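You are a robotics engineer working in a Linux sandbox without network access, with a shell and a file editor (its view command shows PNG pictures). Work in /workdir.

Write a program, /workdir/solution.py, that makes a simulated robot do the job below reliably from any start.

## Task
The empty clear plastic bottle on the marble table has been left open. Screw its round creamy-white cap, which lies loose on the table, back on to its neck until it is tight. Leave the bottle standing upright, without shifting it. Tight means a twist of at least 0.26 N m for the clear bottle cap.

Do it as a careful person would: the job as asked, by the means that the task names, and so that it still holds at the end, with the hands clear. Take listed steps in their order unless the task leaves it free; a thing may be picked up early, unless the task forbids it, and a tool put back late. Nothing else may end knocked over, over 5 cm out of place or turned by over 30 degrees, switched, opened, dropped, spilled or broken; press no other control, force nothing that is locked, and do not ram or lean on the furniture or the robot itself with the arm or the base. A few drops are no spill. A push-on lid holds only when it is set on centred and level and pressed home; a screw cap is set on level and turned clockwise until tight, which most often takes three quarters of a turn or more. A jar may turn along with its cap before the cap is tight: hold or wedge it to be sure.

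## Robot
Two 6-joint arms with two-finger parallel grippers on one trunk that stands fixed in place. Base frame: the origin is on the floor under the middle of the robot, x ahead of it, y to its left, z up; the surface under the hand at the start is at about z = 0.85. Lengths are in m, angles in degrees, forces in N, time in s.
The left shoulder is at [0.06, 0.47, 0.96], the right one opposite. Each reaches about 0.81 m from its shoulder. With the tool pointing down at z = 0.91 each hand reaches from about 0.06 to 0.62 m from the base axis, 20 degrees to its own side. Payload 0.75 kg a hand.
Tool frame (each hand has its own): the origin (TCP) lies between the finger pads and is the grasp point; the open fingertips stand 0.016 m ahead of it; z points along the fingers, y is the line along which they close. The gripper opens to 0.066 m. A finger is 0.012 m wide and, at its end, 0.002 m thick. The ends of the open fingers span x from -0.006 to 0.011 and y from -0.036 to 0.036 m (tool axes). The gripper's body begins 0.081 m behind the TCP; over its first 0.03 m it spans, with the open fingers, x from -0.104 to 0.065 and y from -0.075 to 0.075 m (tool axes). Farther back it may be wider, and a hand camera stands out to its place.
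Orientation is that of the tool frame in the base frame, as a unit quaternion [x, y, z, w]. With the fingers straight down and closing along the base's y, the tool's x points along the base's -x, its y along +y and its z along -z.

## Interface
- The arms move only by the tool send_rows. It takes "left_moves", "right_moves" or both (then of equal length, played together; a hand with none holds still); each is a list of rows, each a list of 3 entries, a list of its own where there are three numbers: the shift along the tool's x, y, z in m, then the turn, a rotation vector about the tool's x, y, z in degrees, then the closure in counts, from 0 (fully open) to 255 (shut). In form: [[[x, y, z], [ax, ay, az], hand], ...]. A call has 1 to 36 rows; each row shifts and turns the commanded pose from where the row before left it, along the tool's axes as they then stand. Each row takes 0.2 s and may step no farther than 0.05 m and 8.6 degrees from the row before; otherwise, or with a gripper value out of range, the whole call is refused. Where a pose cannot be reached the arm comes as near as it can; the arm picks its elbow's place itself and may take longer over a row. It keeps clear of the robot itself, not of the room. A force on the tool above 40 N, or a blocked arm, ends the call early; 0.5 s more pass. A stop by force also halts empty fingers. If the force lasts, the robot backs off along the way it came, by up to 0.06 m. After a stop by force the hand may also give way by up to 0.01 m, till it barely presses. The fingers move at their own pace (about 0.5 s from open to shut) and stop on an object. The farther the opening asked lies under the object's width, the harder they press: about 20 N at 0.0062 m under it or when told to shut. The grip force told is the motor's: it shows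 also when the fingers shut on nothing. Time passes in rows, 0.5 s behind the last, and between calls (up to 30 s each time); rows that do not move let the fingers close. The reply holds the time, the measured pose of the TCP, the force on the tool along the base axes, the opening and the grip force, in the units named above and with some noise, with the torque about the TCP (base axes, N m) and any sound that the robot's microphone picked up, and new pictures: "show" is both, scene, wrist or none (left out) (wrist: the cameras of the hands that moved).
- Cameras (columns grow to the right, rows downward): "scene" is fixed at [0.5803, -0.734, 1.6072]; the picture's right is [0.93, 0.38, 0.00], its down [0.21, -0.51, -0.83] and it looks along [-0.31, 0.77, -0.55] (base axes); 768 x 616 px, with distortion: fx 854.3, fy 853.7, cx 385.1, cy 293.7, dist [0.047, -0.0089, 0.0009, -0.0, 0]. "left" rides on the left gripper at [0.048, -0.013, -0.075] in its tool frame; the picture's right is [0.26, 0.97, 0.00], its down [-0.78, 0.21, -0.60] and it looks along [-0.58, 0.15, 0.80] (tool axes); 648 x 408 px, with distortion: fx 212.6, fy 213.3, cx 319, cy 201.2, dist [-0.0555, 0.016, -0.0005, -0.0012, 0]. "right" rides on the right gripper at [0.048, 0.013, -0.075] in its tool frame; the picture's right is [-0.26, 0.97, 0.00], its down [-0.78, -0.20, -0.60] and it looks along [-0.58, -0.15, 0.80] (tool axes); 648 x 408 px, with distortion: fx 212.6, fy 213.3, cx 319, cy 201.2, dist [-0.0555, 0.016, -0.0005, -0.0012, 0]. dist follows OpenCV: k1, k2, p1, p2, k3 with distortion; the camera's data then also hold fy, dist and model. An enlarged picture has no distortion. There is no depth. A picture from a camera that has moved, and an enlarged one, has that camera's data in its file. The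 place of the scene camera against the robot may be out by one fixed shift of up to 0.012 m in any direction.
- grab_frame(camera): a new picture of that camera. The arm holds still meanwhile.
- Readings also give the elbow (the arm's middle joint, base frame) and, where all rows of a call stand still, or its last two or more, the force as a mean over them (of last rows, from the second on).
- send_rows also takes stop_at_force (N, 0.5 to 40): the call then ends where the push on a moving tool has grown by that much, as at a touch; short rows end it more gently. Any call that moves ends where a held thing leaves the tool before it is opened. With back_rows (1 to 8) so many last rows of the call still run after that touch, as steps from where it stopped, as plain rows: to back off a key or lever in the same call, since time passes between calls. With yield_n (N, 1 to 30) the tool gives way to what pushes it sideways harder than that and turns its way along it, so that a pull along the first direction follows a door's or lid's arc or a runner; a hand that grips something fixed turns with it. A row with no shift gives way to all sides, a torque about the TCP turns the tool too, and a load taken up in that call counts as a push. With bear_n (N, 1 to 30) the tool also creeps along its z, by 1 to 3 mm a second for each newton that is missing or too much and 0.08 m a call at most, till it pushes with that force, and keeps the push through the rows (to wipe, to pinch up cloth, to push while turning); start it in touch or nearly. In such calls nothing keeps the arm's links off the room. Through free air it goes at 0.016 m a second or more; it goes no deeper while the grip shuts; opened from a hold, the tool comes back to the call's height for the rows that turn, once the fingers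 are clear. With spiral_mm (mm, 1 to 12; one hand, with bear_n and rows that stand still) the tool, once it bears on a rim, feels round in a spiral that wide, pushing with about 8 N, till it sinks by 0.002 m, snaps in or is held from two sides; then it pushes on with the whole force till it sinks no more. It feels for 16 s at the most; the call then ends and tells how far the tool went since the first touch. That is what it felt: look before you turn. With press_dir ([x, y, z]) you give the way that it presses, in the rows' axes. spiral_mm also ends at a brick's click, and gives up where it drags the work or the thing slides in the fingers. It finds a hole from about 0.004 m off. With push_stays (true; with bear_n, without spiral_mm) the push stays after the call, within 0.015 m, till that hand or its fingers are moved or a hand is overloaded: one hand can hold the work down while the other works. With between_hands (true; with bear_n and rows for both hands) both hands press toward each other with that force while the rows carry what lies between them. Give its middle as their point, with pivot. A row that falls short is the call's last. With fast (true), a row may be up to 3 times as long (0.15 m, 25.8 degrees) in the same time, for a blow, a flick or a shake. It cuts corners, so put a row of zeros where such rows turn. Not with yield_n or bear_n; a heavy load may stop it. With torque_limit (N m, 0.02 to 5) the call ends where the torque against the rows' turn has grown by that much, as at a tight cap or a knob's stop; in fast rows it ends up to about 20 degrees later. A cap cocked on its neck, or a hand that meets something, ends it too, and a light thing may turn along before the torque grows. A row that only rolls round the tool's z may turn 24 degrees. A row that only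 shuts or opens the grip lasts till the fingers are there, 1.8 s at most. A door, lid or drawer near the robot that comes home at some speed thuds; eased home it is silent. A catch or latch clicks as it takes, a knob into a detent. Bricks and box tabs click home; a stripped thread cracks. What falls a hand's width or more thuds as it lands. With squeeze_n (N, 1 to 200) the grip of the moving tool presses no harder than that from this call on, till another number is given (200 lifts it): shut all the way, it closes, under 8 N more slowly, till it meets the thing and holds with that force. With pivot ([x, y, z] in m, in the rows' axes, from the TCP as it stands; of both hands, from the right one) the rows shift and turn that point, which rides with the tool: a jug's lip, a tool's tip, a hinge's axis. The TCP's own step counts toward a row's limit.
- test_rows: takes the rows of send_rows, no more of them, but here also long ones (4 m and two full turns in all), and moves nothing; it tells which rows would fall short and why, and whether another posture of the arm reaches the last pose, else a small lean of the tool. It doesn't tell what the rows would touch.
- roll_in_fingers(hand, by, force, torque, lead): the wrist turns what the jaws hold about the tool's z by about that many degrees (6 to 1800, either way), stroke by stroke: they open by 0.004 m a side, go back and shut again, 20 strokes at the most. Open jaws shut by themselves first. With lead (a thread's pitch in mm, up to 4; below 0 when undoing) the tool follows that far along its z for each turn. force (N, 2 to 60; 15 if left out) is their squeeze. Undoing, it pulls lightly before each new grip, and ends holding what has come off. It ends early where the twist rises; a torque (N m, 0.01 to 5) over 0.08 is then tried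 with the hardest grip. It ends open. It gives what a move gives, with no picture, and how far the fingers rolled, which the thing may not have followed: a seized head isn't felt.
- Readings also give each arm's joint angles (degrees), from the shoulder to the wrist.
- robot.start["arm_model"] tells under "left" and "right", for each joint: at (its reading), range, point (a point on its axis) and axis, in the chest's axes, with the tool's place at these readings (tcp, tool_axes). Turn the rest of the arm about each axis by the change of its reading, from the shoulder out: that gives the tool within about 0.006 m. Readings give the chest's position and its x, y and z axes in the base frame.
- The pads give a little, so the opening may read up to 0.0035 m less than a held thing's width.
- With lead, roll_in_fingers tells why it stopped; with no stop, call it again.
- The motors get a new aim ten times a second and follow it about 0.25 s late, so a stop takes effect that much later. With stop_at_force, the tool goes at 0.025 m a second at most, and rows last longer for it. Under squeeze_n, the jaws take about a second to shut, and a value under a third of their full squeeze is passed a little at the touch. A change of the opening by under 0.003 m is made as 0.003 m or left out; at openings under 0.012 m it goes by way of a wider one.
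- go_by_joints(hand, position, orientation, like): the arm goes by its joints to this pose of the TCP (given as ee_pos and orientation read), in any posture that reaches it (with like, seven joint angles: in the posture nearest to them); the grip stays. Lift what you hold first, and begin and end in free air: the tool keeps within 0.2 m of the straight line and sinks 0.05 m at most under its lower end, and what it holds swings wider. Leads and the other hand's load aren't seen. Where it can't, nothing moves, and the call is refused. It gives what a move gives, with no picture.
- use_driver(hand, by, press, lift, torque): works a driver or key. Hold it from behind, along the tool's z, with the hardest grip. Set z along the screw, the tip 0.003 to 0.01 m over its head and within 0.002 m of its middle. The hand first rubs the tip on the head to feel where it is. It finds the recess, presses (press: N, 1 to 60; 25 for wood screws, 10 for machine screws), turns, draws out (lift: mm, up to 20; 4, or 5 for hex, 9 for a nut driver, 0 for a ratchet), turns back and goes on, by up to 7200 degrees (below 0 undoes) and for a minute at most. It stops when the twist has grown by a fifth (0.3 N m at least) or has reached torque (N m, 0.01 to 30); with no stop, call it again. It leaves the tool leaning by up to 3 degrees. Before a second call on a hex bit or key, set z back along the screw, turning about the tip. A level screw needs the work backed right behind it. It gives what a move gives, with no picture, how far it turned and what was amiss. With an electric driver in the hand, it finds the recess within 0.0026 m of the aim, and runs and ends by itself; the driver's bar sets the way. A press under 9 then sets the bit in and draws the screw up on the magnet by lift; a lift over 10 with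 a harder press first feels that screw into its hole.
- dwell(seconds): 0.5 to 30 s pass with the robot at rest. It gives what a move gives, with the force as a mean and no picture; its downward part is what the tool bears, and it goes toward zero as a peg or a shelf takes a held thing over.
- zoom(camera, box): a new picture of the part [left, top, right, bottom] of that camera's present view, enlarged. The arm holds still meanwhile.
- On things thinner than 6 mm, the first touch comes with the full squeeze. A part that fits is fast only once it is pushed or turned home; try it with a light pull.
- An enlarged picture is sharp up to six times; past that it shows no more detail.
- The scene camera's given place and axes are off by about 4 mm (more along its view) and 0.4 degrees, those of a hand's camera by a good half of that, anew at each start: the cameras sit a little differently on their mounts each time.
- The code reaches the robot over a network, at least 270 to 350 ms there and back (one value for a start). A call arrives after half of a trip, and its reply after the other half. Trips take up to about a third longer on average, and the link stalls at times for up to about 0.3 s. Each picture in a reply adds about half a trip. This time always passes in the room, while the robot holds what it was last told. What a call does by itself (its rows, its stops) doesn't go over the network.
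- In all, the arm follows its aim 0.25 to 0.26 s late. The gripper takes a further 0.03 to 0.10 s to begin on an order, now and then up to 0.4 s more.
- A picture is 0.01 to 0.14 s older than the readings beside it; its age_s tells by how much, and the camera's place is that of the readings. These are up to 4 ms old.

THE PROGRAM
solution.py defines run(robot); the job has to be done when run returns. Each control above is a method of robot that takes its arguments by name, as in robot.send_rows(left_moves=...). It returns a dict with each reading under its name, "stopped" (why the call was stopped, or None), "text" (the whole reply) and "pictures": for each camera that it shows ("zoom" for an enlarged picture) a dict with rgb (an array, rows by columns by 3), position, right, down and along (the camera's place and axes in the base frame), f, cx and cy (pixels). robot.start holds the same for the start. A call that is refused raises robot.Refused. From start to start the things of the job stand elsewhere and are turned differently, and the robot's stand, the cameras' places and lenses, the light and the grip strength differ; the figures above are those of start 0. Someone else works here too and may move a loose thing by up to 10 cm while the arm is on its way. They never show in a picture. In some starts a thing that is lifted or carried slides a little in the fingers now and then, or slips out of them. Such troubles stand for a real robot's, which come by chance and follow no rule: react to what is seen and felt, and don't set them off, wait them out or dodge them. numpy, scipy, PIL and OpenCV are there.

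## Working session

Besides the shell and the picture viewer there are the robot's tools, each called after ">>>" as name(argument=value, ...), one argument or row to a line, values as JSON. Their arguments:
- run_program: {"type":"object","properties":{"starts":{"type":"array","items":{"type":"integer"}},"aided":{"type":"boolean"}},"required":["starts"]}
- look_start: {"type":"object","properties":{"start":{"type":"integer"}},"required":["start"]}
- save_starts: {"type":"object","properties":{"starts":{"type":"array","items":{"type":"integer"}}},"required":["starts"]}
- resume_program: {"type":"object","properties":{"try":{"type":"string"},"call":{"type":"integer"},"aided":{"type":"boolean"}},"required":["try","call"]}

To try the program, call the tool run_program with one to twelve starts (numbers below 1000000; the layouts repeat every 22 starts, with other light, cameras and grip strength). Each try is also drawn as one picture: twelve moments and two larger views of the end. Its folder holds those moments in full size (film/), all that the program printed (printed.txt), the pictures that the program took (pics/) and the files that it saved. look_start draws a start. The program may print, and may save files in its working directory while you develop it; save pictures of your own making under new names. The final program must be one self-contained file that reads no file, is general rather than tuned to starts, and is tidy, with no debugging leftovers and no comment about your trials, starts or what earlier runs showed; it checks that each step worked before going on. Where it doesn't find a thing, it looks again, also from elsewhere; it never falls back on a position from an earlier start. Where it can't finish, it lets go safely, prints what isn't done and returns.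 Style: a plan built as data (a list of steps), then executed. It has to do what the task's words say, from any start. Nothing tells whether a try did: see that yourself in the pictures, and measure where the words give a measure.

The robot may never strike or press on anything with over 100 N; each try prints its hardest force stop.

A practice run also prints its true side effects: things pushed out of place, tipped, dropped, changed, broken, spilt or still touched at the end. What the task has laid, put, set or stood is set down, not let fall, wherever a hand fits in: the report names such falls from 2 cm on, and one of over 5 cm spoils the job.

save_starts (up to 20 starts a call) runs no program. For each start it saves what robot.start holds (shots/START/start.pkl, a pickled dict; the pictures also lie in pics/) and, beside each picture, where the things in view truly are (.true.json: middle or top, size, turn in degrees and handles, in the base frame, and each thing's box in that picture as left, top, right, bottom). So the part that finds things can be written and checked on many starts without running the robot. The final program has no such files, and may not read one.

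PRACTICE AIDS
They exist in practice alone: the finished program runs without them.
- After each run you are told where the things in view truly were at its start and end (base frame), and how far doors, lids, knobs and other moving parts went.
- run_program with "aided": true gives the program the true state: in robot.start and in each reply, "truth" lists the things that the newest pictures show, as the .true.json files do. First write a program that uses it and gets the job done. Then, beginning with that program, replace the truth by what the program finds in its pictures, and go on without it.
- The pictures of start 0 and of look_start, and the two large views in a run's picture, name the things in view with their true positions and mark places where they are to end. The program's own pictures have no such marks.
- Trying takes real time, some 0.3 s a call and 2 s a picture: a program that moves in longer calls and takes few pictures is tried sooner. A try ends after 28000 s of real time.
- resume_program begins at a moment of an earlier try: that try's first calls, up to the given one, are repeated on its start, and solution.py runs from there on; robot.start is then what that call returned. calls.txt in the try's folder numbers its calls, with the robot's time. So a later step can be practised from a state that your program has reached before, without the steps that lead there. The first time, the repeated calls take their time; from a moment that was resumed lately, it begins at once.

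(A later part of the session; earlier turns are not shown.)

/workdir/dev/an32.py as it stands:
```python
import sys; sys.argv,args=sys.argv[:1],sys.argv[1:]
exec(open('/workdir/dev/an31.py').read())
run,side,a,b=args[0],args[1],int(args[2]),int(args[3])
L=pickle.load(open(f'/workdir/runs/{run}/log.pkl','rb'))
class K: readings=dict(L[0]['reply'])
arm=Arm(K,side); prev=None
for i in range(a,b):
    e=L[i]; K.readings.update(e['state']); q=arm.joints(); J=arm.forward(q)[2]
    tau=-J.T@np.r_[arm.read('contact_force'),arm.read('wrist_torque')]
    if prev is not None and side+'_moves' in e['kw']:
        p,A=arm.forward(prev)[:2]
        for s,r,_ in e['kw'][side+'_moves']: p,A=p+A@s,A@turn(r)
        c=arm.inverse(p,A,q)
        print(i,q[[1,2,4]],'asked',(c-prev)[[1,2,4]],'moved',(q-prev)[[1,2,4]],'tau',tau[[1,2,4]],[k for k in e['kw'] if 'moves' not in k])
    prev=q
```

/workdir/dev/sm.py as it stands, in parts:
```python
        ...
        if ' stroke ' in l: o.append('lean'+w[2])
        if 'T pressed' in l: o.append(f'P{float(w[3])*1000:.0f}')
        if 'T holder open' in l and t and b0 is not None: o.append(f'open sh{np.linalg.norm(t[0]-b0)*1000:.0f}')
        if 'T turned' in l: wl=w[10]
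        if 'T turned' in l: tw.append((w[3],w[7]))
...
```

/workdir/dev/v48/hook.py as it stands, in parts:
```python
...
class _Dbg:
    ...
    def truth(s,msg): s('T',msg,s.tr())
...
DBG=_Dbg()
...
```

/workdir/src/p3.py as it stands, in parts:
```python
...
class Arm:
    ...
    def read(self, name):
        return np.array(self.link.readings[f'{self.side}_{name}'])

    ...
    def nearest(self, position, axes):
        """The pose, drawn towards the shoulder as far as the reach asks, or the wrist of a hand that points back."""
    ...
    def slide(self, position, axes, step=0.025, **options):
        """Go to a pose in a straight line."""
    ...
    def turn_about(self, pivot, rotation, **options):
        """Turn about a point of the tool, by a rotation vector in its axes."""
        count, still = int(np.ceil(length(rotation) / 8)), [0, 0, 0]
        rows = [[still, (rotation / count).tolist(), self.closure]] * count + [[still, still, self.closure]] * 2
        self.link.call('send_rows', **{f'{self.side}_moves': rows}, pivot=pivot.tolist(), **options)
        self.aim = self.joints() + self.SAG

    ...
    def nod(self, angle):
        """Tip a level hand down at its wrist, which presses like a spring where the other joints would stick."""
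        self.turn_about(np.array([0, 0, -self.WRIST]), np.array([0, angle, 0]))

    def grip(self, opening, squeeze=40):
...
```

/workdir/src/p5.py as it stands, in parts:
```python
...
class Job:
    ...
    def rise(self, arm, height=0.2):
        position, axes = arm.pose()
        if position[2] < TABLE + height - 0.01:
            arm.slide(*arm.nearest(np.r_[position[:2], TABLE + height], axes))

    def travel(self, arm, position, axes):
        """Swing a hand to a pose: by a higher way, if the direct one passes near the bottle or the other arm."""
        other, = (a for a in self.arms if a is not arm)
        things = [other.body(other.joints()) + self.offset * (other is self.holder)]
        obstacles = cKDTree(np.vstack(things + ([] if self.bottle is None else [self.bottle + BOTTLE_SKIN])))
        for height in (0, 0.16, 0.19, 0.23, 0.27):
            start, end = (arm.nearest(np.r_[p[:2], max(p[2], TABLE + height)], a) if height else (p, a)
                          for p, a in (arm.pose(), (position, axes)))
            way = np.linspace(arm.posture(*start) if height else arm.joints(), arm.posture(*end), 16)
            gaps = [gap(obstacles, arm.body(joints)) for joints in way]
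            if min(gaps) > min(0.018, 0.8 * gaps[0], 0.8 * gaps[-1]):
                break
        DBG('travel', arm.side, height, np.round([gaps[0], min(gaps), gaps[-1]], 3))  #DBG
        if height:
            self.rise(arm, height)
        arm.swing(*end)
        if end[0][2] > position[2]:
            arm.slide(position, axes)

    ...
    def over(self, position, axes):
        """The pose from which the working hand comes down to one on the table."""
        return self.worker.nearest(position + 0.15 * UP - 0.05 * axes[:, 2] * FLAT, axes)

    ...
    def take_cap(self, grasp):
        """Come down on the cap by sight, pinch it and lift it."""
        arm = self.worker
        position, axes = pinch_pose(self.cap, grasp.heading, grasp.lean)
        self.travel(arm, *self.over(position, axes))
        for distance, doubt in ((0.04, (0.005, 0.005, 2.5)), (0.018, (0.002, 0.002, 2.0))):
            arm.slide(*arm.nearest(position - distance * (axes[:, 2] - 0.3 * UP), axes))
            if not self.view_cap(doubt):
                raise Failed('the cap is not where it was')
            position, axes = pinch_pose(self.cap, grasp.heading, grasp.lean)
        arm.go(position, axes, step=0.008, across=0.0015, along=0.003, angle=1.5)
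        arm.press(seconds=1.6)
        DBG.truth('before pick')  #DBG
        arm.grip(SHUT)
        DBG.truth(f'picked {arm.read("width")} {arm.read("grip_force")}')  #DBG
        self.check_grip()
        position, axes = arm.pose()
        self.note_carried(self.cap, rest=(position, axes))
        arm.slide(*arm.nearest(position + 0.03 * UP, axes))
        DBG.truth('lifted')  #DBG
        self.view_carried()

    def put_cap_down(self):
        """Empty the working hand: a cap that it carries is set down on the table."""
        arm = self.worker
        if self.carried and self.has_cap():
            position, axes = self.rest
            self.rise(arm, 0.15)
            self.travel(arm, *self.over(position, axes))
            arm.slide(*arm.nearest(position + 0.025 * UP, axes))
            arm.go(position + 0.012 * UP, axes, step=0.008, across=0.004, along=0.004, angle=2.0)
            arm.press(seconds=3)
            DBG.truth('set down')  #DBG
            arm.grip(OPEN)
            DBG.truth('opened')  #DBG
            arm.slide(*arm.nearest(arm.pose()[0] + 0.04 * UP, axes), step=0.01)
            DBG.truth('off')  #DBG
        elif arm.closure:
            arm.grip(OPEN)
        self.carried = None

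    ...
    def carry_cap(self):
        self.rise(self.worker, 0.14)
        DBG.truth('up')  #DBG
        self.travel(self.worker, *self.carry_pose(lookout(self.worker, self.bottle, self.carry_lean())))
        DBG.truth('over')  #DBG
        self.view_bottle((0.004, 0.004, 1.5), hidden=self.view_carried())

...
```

```bash
cd /workdir; dev/lg 055_start6 | grep -v settle | awk '/== hold the/{f=1} f' | grep -E 'T |FAILED|==|#' | sed 's/tle\[/ [/; s/T turned//; s/torque//; s/twist//' | cut -c1-130 | head -70; python dev/an32.py 055_start6 right 420 500 | cut -c1-150 | head -20
```

```text
[345] == hold the bottle 491.6
[360] T before grip  [0.475, 0.118, 0.906] y4.0 t0 cap[0.484, 0.11, 0.982] y-65.0 t0
[361] T light grip 0.0536  [0.475, 0.118, 0.906] y5.0 t0 cap[0.484, 0.11, 0.982] y-65.0 t0
[363] T pressed 0.0524 [0.4759 0.118 0.9357] [0.8 1.6 3. ]  [0.476, 0.117, 0.906] y5.0 t0 cap[0.484, 0.11, 0.983] y-65.0 t0
[363] == set the cap on the neck 521.6
[373] T miss [0. 1. 6.2] piv -9  [0.475, 0.117, 0.906] y5.0 t0 cap[0.475, 0.119, 0.975] y-65.0 t2
[378] T miss [-0.3 -1. -2.7] piv -9  [0.475, 0.117, 0.906] y5.0 t0 cap[0.475, 0.117, 0.966] y-65.0 t2
[379] # send_rows None ['the left tool went since the first touch: [-0.0039, 0.0018, -0.0003]']
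[383] T miss [-0.4 -0. -6.6] piv -12  [0.472, 0.119, 0.906] y8.0 t1 cap[0.471, 0.119, 0.96] y-64.0 t1
[383] T released  [0.472, 0.119, 0.906] y8.0 t1 cap[0.471, 0.119, 0.96] y-64.0 t1
[383] == screw the cap tight 552.6
[390] T before regrip  [0.472, 0.118, 0.906] y8.0 t0 cap[0.472, 0.118, 0.96] y-64.0 t0
[392]  23  0.14  0.00 holder -0.01 w0.046  [0.471, 0.119, 0.906] y8.0 t0 cap[0.471, 0.119, 0.96] y-87.0 t1
[393]  47  0.17  0.02 holder -0.02 w0.046  [0.472, 0.118, 0.906] y8.0 t0 cap[0.472, 0.118, 0.959] y-110.0 t0
[400] T before regrip  [0.473, 0.118, 0.906] y8.0 t0 cap[0.473, 0.118, 0.96] y-110.0 t0
[402]  70  0.20  0.03 holder -0.11 w0.0453  [0.473, 0.118, 0.906] y8.0 t0 cap[0.473, 0.118, 0.959] y-133.0 t0
[403]  95  0.16  -0.00 holder -0.04 w0.0453  [0.473, 0.118, 0.906] y8.0 t0 cap[0.473, 0.118, 0.959] y-157.0 t0
[406] T holder open [0.475 0.1179 0.9435] 0.066  [0.473, 0.117, 0.906] y8.0 t0 cap[0.473, 0.117, 0.959] y-157.0 t0
[412] T before grip  [0.474, 0.116, 0.906] y9.0 t0 cap[0.474, 0.116, 0.959] y-156.0 t0
[413] T light grip 0.0536  [0.473, 0.116, 0.906] y9.0 t0 cap[0.473, 0.116, 0.959] y-156.0 t0
[415] T pressed 0.0515 [0.4742 0.1182 0.9359] [2.5 2.2 0.9]  [0.473, 0.116, 0.906] y10.0 t0 cap[0.473, 0.116, 0.959] y-155.0 t0
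[421] T before regrip  [0.473, 0.116, 0.906] y10.0 t0 cap[0.473, 0.116, 0.959] y-155.0 t0
[423]  118  0.14  -0.02 holder -0.05 w0.049  [0.473, 0.117, 0.906] y10.0 t0 cap[0.472, 0.117, 0.959] y-178.0 t0
[424]  142  0.10  -0.05 holder -0.02 w0.0483  [0.473, 0.116, 0.906] y10.0 t0 cap[0.473, 0.116, 0.958] y158.0 t0
[436] T before regrip  [0.473, 0.116, 0.906] y10.0 t0 cap[0.473, 0.117, 0.959] y158.0 t0
[438]  165  0.08  -0.06 holder -0.13 w0.0455  [0.472, 0.117, 0.906] y10.0 t0 cap[0.472, 0.116, 0.958] y135.0 t1
[439]  189  0.14  -0.00 holder -0.05 w0.0451  [0.472, 0.116, 0.906] y10.0 t0 cap[0.472, 0.116, 0.958] y111.0 t0
[442] T holder open [0.4736 0.1188 0.952 ] 0.066  [0.472, 0.116, 0.906] y10.0 t0 cap[0.472, 0.116, 0.958] y111.0 t0
[445] T before grip  [0.472, 0.116, 0.906] y10.0 t0 cap[0.472, 0.116, 0.958] y111.0 t0
[446] T light grip 0.057  [0.472, 0.116, 0.906] y10.0 t0 cap[0.472, 0.116, 0.958] y111.0 t0
[448] T pressed 0.0515 [0.474 0.1184 0.936 ] [1.9 1.5 0.5]  [0.473, 0.117, 0.906] y11.0 t0 cap[0.473, 0.117, 0.958] y111.0 t0
[452] T before regrip  [0.473, 0.117, 0.906] y11.0 t0 cap[0.473, 0.117, 0.958] y111.0 t0
[454]  213  0.12  -0.02 holder -0.03 w0.0495  [0.473, 0.116, 0.906] y10.0 t1 cap[0.473, 0.116, 0.958] y88.0 t1
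[455]  237  0.17  0.03 holder 0.01 w0.0488  [0.473, 0.116, 0.906] y10.0 t0 cap[0.473, 0.116, 0.957] y65.0 t0
[467] T before regrip  [0.473, 0.116, 0.906] y10.0 t0 cap[0.473, 0.116, 0.958] y65.0 t0
[469]  241  0.04  -0.10 holder 0.0 w0.0481  [0.473, 0.116, 0.906] y10.0 t0 cap[0.473, 0.116, 0.958] y61.0 t0
[470]  244  0.14  -0.00 holder 0.01 w0.0476  [0.473, 0.116, 0.906] y10.0 t0 cap[0.473, 0.116, 0.958] y57.0 t0
[471]  248  0.13  -0.01 holder -0.06 w0.0471  [0.474, 0.116, 0.906] y10.0 t0 cap[0.474, 0.115, 0.957] y53.0 t1
[472]  252  0.29  0.15 holder -0.26 w0.0467  [0.474, 0.116, 0.906] y10.0 t0 cap[0.473, 0.116, 0.957] y50.0 t0
[473]  256  0.27  0.13 holder -0.26 w0.0465  [0.474, 0.115, 0.906] y10.0 t0 cap[0.474, 0.115, 0.957] y46.0 t0
[474]  259  0.39  0.25 holder -0.3 w0.0462  [0.474, 0.115, 0.906] y10.0 t0 cap[0.474, 0.115, 0.957] y43.0 t0
[475]  264  0.41  0.27 holder -0.34 w0.046  [0.475, 0.115, 0.906] y9.0 t0 cap[0.475, 0.115, 0.957] y39.0 t0
[476]  267  0.49  0.35 holder -0.31 w0.0455  [0.475, 0.115, 0.906] y9.0 t0 cap[0.475, 0.115, 0.957] y36.0 t0
[477]  271  0.51  0.37 holder -0.25 w0.0453  [0.475, 0.115, 0.906] y8.0 t0 cap[0.475, 0.114, 0.957] y33.0 t0
[480] T holder open [0.4737 0.1193 0.9526] 0.066  [0.473, 0.116, 0.906] y9.0 t0 cap[0.473, 0.116, 0.957] y34.0 t0
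[483] T before grip  [0.472, 0.115, 0.906] y9.0 t0 cap[0.472, 0.115, 0.957] y35.0 t0
[484] T light grip 0.0499  [0.474, 0.114, 0.906] y10.0 t0 cap[0.474, 0.114, 0.957] y35.0 t0
[486] T pressed 0.0485 [0.4754 0.1157 0.9382] [-4. -5.1 3.4]  [0.474, 0.114, 0.906] y10.0 t0 cap[0.474, 0.114, 0.957] y35.0 t0
[492] T before regrip  [0.474, 0.114, 0.906] y10.0 t0 cap[0.474, 0.114, 0.957] y35.0 t0
[494]  274  0.29  0.15 holder -0.18 w0.0465  [0.475, 0.114, 0.906] y9.0 t0 cap[0.475, 0.114, 0.957] y34.0 t0
[495]  278  0.41  0.27 holder -0.29 w0.046  [0.474, 0.115, 0.906] y8.0 t1 cap[0.474, 0.115, 0.958] y34.0 t1
[496]  281  0.32  0.18 holder -0.25 w0.0451  [0.474, 0.114, 0.906] y7.0 t0 cap[0.474, 0.114, 0.957] y31.0 t0
[497]  285  0.47  0.33 holder -0.39 w0.0449  [0.474, 0.114, 0.906] y6.0 t0 cap[0.474, 0.114, 0.957] y28.0 t0
[498]  289  0.57  0.43 holder -0.51 w0.0446  [0.474, 0.114, 0.906] y6.0 t0 cap[0.475, 0.113, 0.957] y25.0 t0
[500] == let go 730.5
[502] T worker up  [0.473, 0.114, 0.906] y6.0 t0 cap[0.473, 0.114, 0.957] y26.0 t0
[503] T holder open [0.4762 0.1155 0.953 ] 0.066  [0.474, 0.114, 0.906] y6.0 t0 cap[0.474, 0.114, 0.957] y26.0 t0
[506] T holder up [0.4765 0.1146 0.951 ] [2.7 3.1 1.6]  [0.474, 0.114, 0.906] y6.0 t0 cap[0.474, 0.114, 0.957] y26.0 t0
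[508] T holder out  [0.474, 0.114, 0.906] y6.0 t0 cap[0.474, 0.114, 0.957] y26.0 t0
[508] == check the result 743.7
[510] == withdraw the hands 743.7
[514] T end  [0.474, 0.114, 0.906] y6.0 t0 cap[0.474, 0.114, 0.957] y26.0 t0
442 [ 49.9  72.9 -34.7] asked [ 1.7 -0.2 -5.4] moved [ 0.   0.1 -3.5] tau [ 1.5  1.4  0.1] ['pivot']
443 [ 51.6  73.  -35.1] asked [ 2.3  0.1 -0.2] moved [ 1.7  0.1 -0.4] tau [ 3.3  2.5  0.7] []
444 [ 51.6  73.4 -34.8] asked [-2.3  0.5  0.2] moved [ 0.   0.4  0.3] tau [-5.9 -0.6 -1.5] []
445 [ 51.1  73.2 -34.9] asked [-0.7 -0.7 -0.6] moved [-0.6 -0.2 -0.1] tau [-5.9 -3.1 -2. ] []
446 [ 51.   73.3 -34.8] asked [ 0.9  0.3  0.3] moved [-0.1  0.1  0.1] tau [-1.1 -1.7 -0.1] ['squeeze_n']
447 [ 50.2  72.9 -31.4] asked [-1.6  0.1  5.5] moved [-0.7 -0.4  3.4] tau [ 1.1  0.   0.6] ['pivot']
448 [ 50.2  72.9 -31.3] asked [-0.  0.  0.] moved [-0.  -0.   0.1] tau [ 0.5  0.7  0.1] ['squeeze_n']
480 [ 49.9  72.7 -34.5] asked [ 1.7 -0.3 -5.4] moved [ 0.   0.  -3.2] tau [ 3.2  0.9  0.6] ['pivot']
481 [ 52.   73.  -35.4] asked [ 2.3  0.3 -0.3] moved [ 2.1  0.3 -0.8] tau [ 3.1  2.2  0.7] []
482 [ 51.5  73.9 -35.2] asked [-2.7  0.6  0.4] moved [-0.5  0.9  0.2] tau [-6.1 -0.7 -1.6] []
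483 [ 50.5  73.7 -34.6] asked [-0.5 -1.3  0.1] moved [-0.9 -0.2  0.5] tau [-5.7 -3.6 -1.3] []
484 [ 50.5  73.7 -34.7] asked [ 0.9  0.4 -0. ] moved [-0.  -0.1 -0.1] tau [-0.6 -1.5 -0. ] ['squeeze_n']
485 [ 49.7  73.5 -31.6] asked [-1.6  0.   5.5] moved [-0.8 -0.2  3.1] tau [ 0.9  0.3  0.6] ['pivot']
486 [ 49.7  73.4 -31.3] asked [-0.  0. -0.] moved [-0.  -0.1  0.3] tau [ 2.7  0.8  1. ] ['squeeze_n']
```

```bash
cd /workdir; python - <<'E'
p='src/p3.py'; s=open(p).read()
s=s.replace('''        """Tip a level hand down at its wrist, which presses like a spring where the other joints would stick."""
        self.turn_about(np.array([0, 0, -self.WRIST]), np.array([0, angle, 0]))
''','''        """Tip a level hand down about a point behind the wrist: all joints then press together, like a spring."""
        self.turn_about(np.array([0, 0, -2 * self.WRIST]), np.array([0, angle, 0]))
''')
open(p,'w').write(s)
p='src/p5.py'; s=open(p).read()
s=s.replace('''        """Swing a hand to a pose: by a higher way, if the direct one passes near the bottle or the other arm."""
''','''        """Swing a hand to a pose: by a higher way with the cap, or near the bottle or the other arm."""
''')
s=s.replace("""        for height in (0, 0.16, 0.19, 0.23, 0.27):
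""","""        for height in (0.18, 0.23, 0.27) if self.carried and arm is self.worker else (0, 0.16, 0.19, 0.23, 0.27):
""").replace("min(0.018, 0.8 * gaps[0]","min(0.026, 0.8 * gaps[0]")
s=s.replace("""            self.rise(arm, 0.15)
            self.travel(arm, *self.over(position, axes))
            arm.slide(*arm.nearest(position + 0.025""","""            self.travel(arm, *self.over(position, axes))
            arm.slide(*arm.nearest(position + 0.025""")
s=s.replace("""        self.rise(self.worker, 0.14)
        DBG.truth('up')  #DBG
""","")
open(p,'w').write(s)
E
sed -i "s/        if 'T pressed' in l/        if 'T over' in l and t: o.append(f'ov{t[3][2]}')\n        if 'T pressed' in l/" dev/sm.py; dev/mk x5
```

```text
1642 solution.py
```

>>> run_program(
  starts=[6,21,16],
  aided=true,
)

```text
start 6: the program ran to its end; ended at 476 s after 349 calls; force stops 1, the hardest at 40 N; side effects: none; picture: runs/056_start6/film.png
truly, at the start (base frame, m): clear bottle middle [0.372, 0.06, 0.906], turned -43.0 degrees; clear bottle cap middle [0.52, 0.01, 0.858], turned -90.0 degrees; scale tare button middle [0.594, 0.065, 0.869], slid to -0.0 (shut 0.0, open 0.002); clean paper cup middle [0.6, 0.3, 0.892], turned -80.0 degrees; clean paper cup middle [0.59, 0.395, 0.892], turned -125.0 degrees; scale middle [0.68, 0.12, 0.859], turned -90.0 degrees; steel plate middle [0.633, -0.203, 0.864], turned -90.0 degrees; steel plate middle [0.633, -0.202, 0.86], turned -90.0 degrees
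truly, at the end (base frame, m): clear bottle middle [0.456, 0.092, 0.906], turned -52.0 degrees; clear bottle cap middle [0.456, 0.092, 0.957], turned 11.0 degrees; short stirring stick middle [0.6, -0.369, 0.896], turned -3.0 degrees; mint-stained paper cup middle [0.594, -0.366, 0.892], turned -90.0 degrees; clean paper cup middle [0.6, 0.3, 0.892], turned -80.0 degrees; clean paper cup middle [0.59, 0.395, 0.892], turned -125.0 degrees
truly, parts that move: scale tare button slides from 0 (shut) to 2 (open) mm: -0 at the start, -0 to -0 on the way, -0 at the end
The cap is tight on the upright bottle.

start 21: the program ran to its end; ended at 316 s after 239 calls; force stops 0; side effects: none; picture: runs/056_start21/film.png
truly, at the start (base frame, m): clear bottle middle [0.412, -0.172, 0.906], turned 129.0 degrees; clear bottle cap middle [0.52, -0.04, 0.858], turned -90.0 degrees; scale tare button middle [0.594, 0.015, 0.869], slid to -0.0 (shut 0.0, open 0.002); clean paper cup middle [0.6, 0.25, 0.892], turned -80.0 degrees; scale middle [0.68, 0.07, 0.859], turned -90.0 degrees
truly, at the end (base frame, m): clear bottle middle [0.421, -0.224, 0.906], turned 129.0 degrees; clear bottle cap middle [0.421, -0.224, 0.957], turned -18.0 degrees; clean paper cup middle [0.59, 0.345, 0.892], turned -125.0 degrees; clean paper cup middle [0.6, 0.25, 0.892], turned -80.0 degrees; mint-stained paper cup middle [0.594, -0.416, 0.892], turned -90.0 degrees
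truly, parts that move: scale tare button slides from 0 (shut) to 2 (open) mm: -0 at the start, -0 to -0 on the way, -0 at the end
The cap is tight on the upright bottle.

start 16: the program ran to its end; ended at 468 s after 320 calls; force stops 0; side effects: none; picture: runs/056_start16/film.png
truly, at the start (base frame, m): clear bottle middle [0.402, -0.127, 0.906], turned 113.0 degrees; clear bottle cap middle [0.47, 0.01, 0.858], turned -90.0 degrees; short stirring stick middle [0.55, -0.369, 0.896], turned -3.0 degrees; mint-stained paper cup middle [0.545, -0.366, 0.892], turned -90.0 degrees; steel plate middle [0.583, -0.203, 0.864], turned -90.0 degrees; steel plate middle [0.583, -0.202, 0.86], turned -90.0 degrees; scale tare button middle [0.544, 0.065, 0.869], slid to -0.0 (shut 0.0, open 0.002); purple-stained paper cup middle [0.643, -0.333, 0.892], turned -90.0 degrees; orange-stained paper cup middle [0.637, -0.406, 0.892], turned -90.0 degrees; marbled stirring stick middle [0.691, -0.374, 0.906], turned 157.0 degrees; scale middle [0.63, 0.12, 0.859], turned -90.0 degrees; pink-smeared stirring stick middle [0.726, -0.3, 0.913], turned 161.0 degrees; cream-stained stirring stick middle [0.659, -0.465, 0.903], turned 179.0 degrees; pink-stained paper cup middle [0.703, -0.374, 0.892], turned -90.0 degrees; mint-stained stirring stick middle [0.745, -0.328, 0.91], turned -60.0 degrees; cream-stained paper cup middle [0.671, -0.469, 0.892], turned -90.0 degrees
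truly, at the end (base frame, m): clear bottle middle [0.412, -0.041, 0.906], turned 109.0 degrees; clear bottle cap middle [0.412, -0.041, 0.957], turned 12.0 degrees; short stirring stick middle [0.55, -0.369, 0.896], turned -3.0 degrees; mint-stained paper cup middle [0.545, -0.366, 0.892], turned -90.0 degrees; clean paper cup middle [0.55, 0.3, 0.892], turned -80.0 degrees; clean paper cup middle [0.54, 0.395, 0.892], turned -125.0 degrees; steel plate middle [0.583, -0.203, 0.864], turned -90.0 degrees; steel plate middle [0.583, -0.202, 0.86], turned -90.0 degrees
truly, parts that move: scale tare button slides from 0 (shut) to 2 (open) mm: -0 at the start, -0 to -0 on the way, -0 at the end
Could not choose the hands: the bottle is not where it was.
The cap is tight on the upright bottle.
```

```bash
cd /workdir; python dev/sm.py 056
```

```text
056_start6 ^0.18 SETDOWN F0.65 F0.69 g12,12 ^0.18 ov0.997 w54 P52 (1.5,5) (0.3,5) v (1.6,-6) !!FORCE[224] (0.4,-8) rel t0 p-15 lean10 open sh4 w57 P52 open sh6 w54 P53 sh7 open sh7 w0.0529 turned 293 tw [0.46, 0.30, 0.49] true 270 z0.957 t0 sh7
056_start16 !! the bottle is not where it was| F0.71 F0.63 g31,24 ^0.18 ov0.999 w56 P56 (1.4,9) (0.4,3) v (1.6,-1) @ (0.1,-9) rel t1 p-30 lean32 !!REACH[212] !!REACH[263] !!REACH[289] sh5 open sh5 w0.0544 turned 306 tw [0.05, 0.40, 0.50] true 296 z0.957 t0 sh5
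056_start21 F0.63 F0.73 g15,15 ^0.18 ov1.002 w53 P52 (0.5,4) v (1.2,-4) (0.4,-9) rel t0 p-18 lean0 sh6 open sh6 w0.0504 turned 283 tw [0.45, 0.43, 0.47] true 280 z0.957 t0 sh6
```

```bash
cd /workdir && ls && ls dev && cat dev/final && cat dev/mk && wc -l src/*
```

```text
dev
pics
runs
shots
solution.py
src
start0
view
an1.py
an10.py
an10b.py
an11.py
an11b.py
an12.py
an13.py
an14.py
an15.py
an16.py
an17.py
an18.py
an19.py
an2.py
an20.py
an21.py
an22.py
an23.py
an24.py
an25.py
an26.py
an27.py
an28.py
an29.py
an3.py
an30.py
an31.py
an32.py
an4.py
an5.py
an6.py
an7.py
an8.py
an9.py
c1.py
c2.py
dist.py
ds.py
dv.py
e1.py
e2.py
e3.py
e4.py
e5.py
e6.py
e7.py
final
final_041.py
fits.py
idx.py
kin.py
lg
lib0.py
lib1.py
mc.py
mk
mont.py
p4_staged.py
patch1.py
patch2.py
show.py
show2.py
sights.py
sm.py
t1.py
t2.py
t3.py
t4.py
t5.py
t6.py
t7.py
t8.py
v29
v39
v48
vis0.py
vis1.py
vis2.py
#!/bin/bash
cd /workdir; cat src/p1.py src/p2.py src/p3.py src/p4.py src/p5.py | grep -v '#DBG$' > solution.py
python - <<'P'
import ast,re
s=open('solution.py').read(); t=ast.parse(s); assert 'DBG' not in s
names=set()
for n in ast.walk(t):
    if isinstance(n,(ast.FunctionDef,ast.ClassDef)): names.add(n.name)
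    if isinstance(n,ast.Name) and isinstance(n.ctx,ast.Store): names.add(n.id)
    if isinstance(n,ast.Attribute) and isinstance(n.ctx,ast.Store): names.add(n.attr)
    if isinstance(n,ast.alias): names.add(n.asname or n.name)
print('once:',[n for n in names if len(re.findall(r'\b'+n+r'\b',s))<2])
for f in ast.walk(t):
    if isinstance(f,ast.FunctionDef):
        st={n.id for n in ast.walk(f) if isinstance(n,ast.Name) and isinstance(n.ctx,ast.Store)}|{a.arg for a in f.args.args}
        ld={n.id for n in ast.walk(f) if isinstance(n,ast.Name) and isinstance(n.ctx,ast.Load)}
        if st-ld-{'_','self'}: print('unused',f.name,st-ld-{'_','self'})
print(len(s.split('\n')),'lines; longest',max(map(len,s.split('\n'))))
P
#!/bin/bash
cd /workdir; cat src/p1.py src/p2.py src/p3.py src/p4.py src/p5.py src/hook.py src/${1}.py > solution.py; python -c "import ast;ast.parse(open('solution.py').read())" && wc -l solution.py
   52 src/hook.py
   95 src/p1.py
  341 src/p2.py
  309 src/p3.py
  194 src/p4.py
  631 src/p5.py
    4 src/x1.py
   14 src/x10.py
   16 src/x2.py
   32 src/x3.py
   17 src/x4.py
   20 src/x5.py
   22 src/x6.py
   16 src/x7.py
   14 src/x8.py
   22 src/x9.py
 1799 total
```

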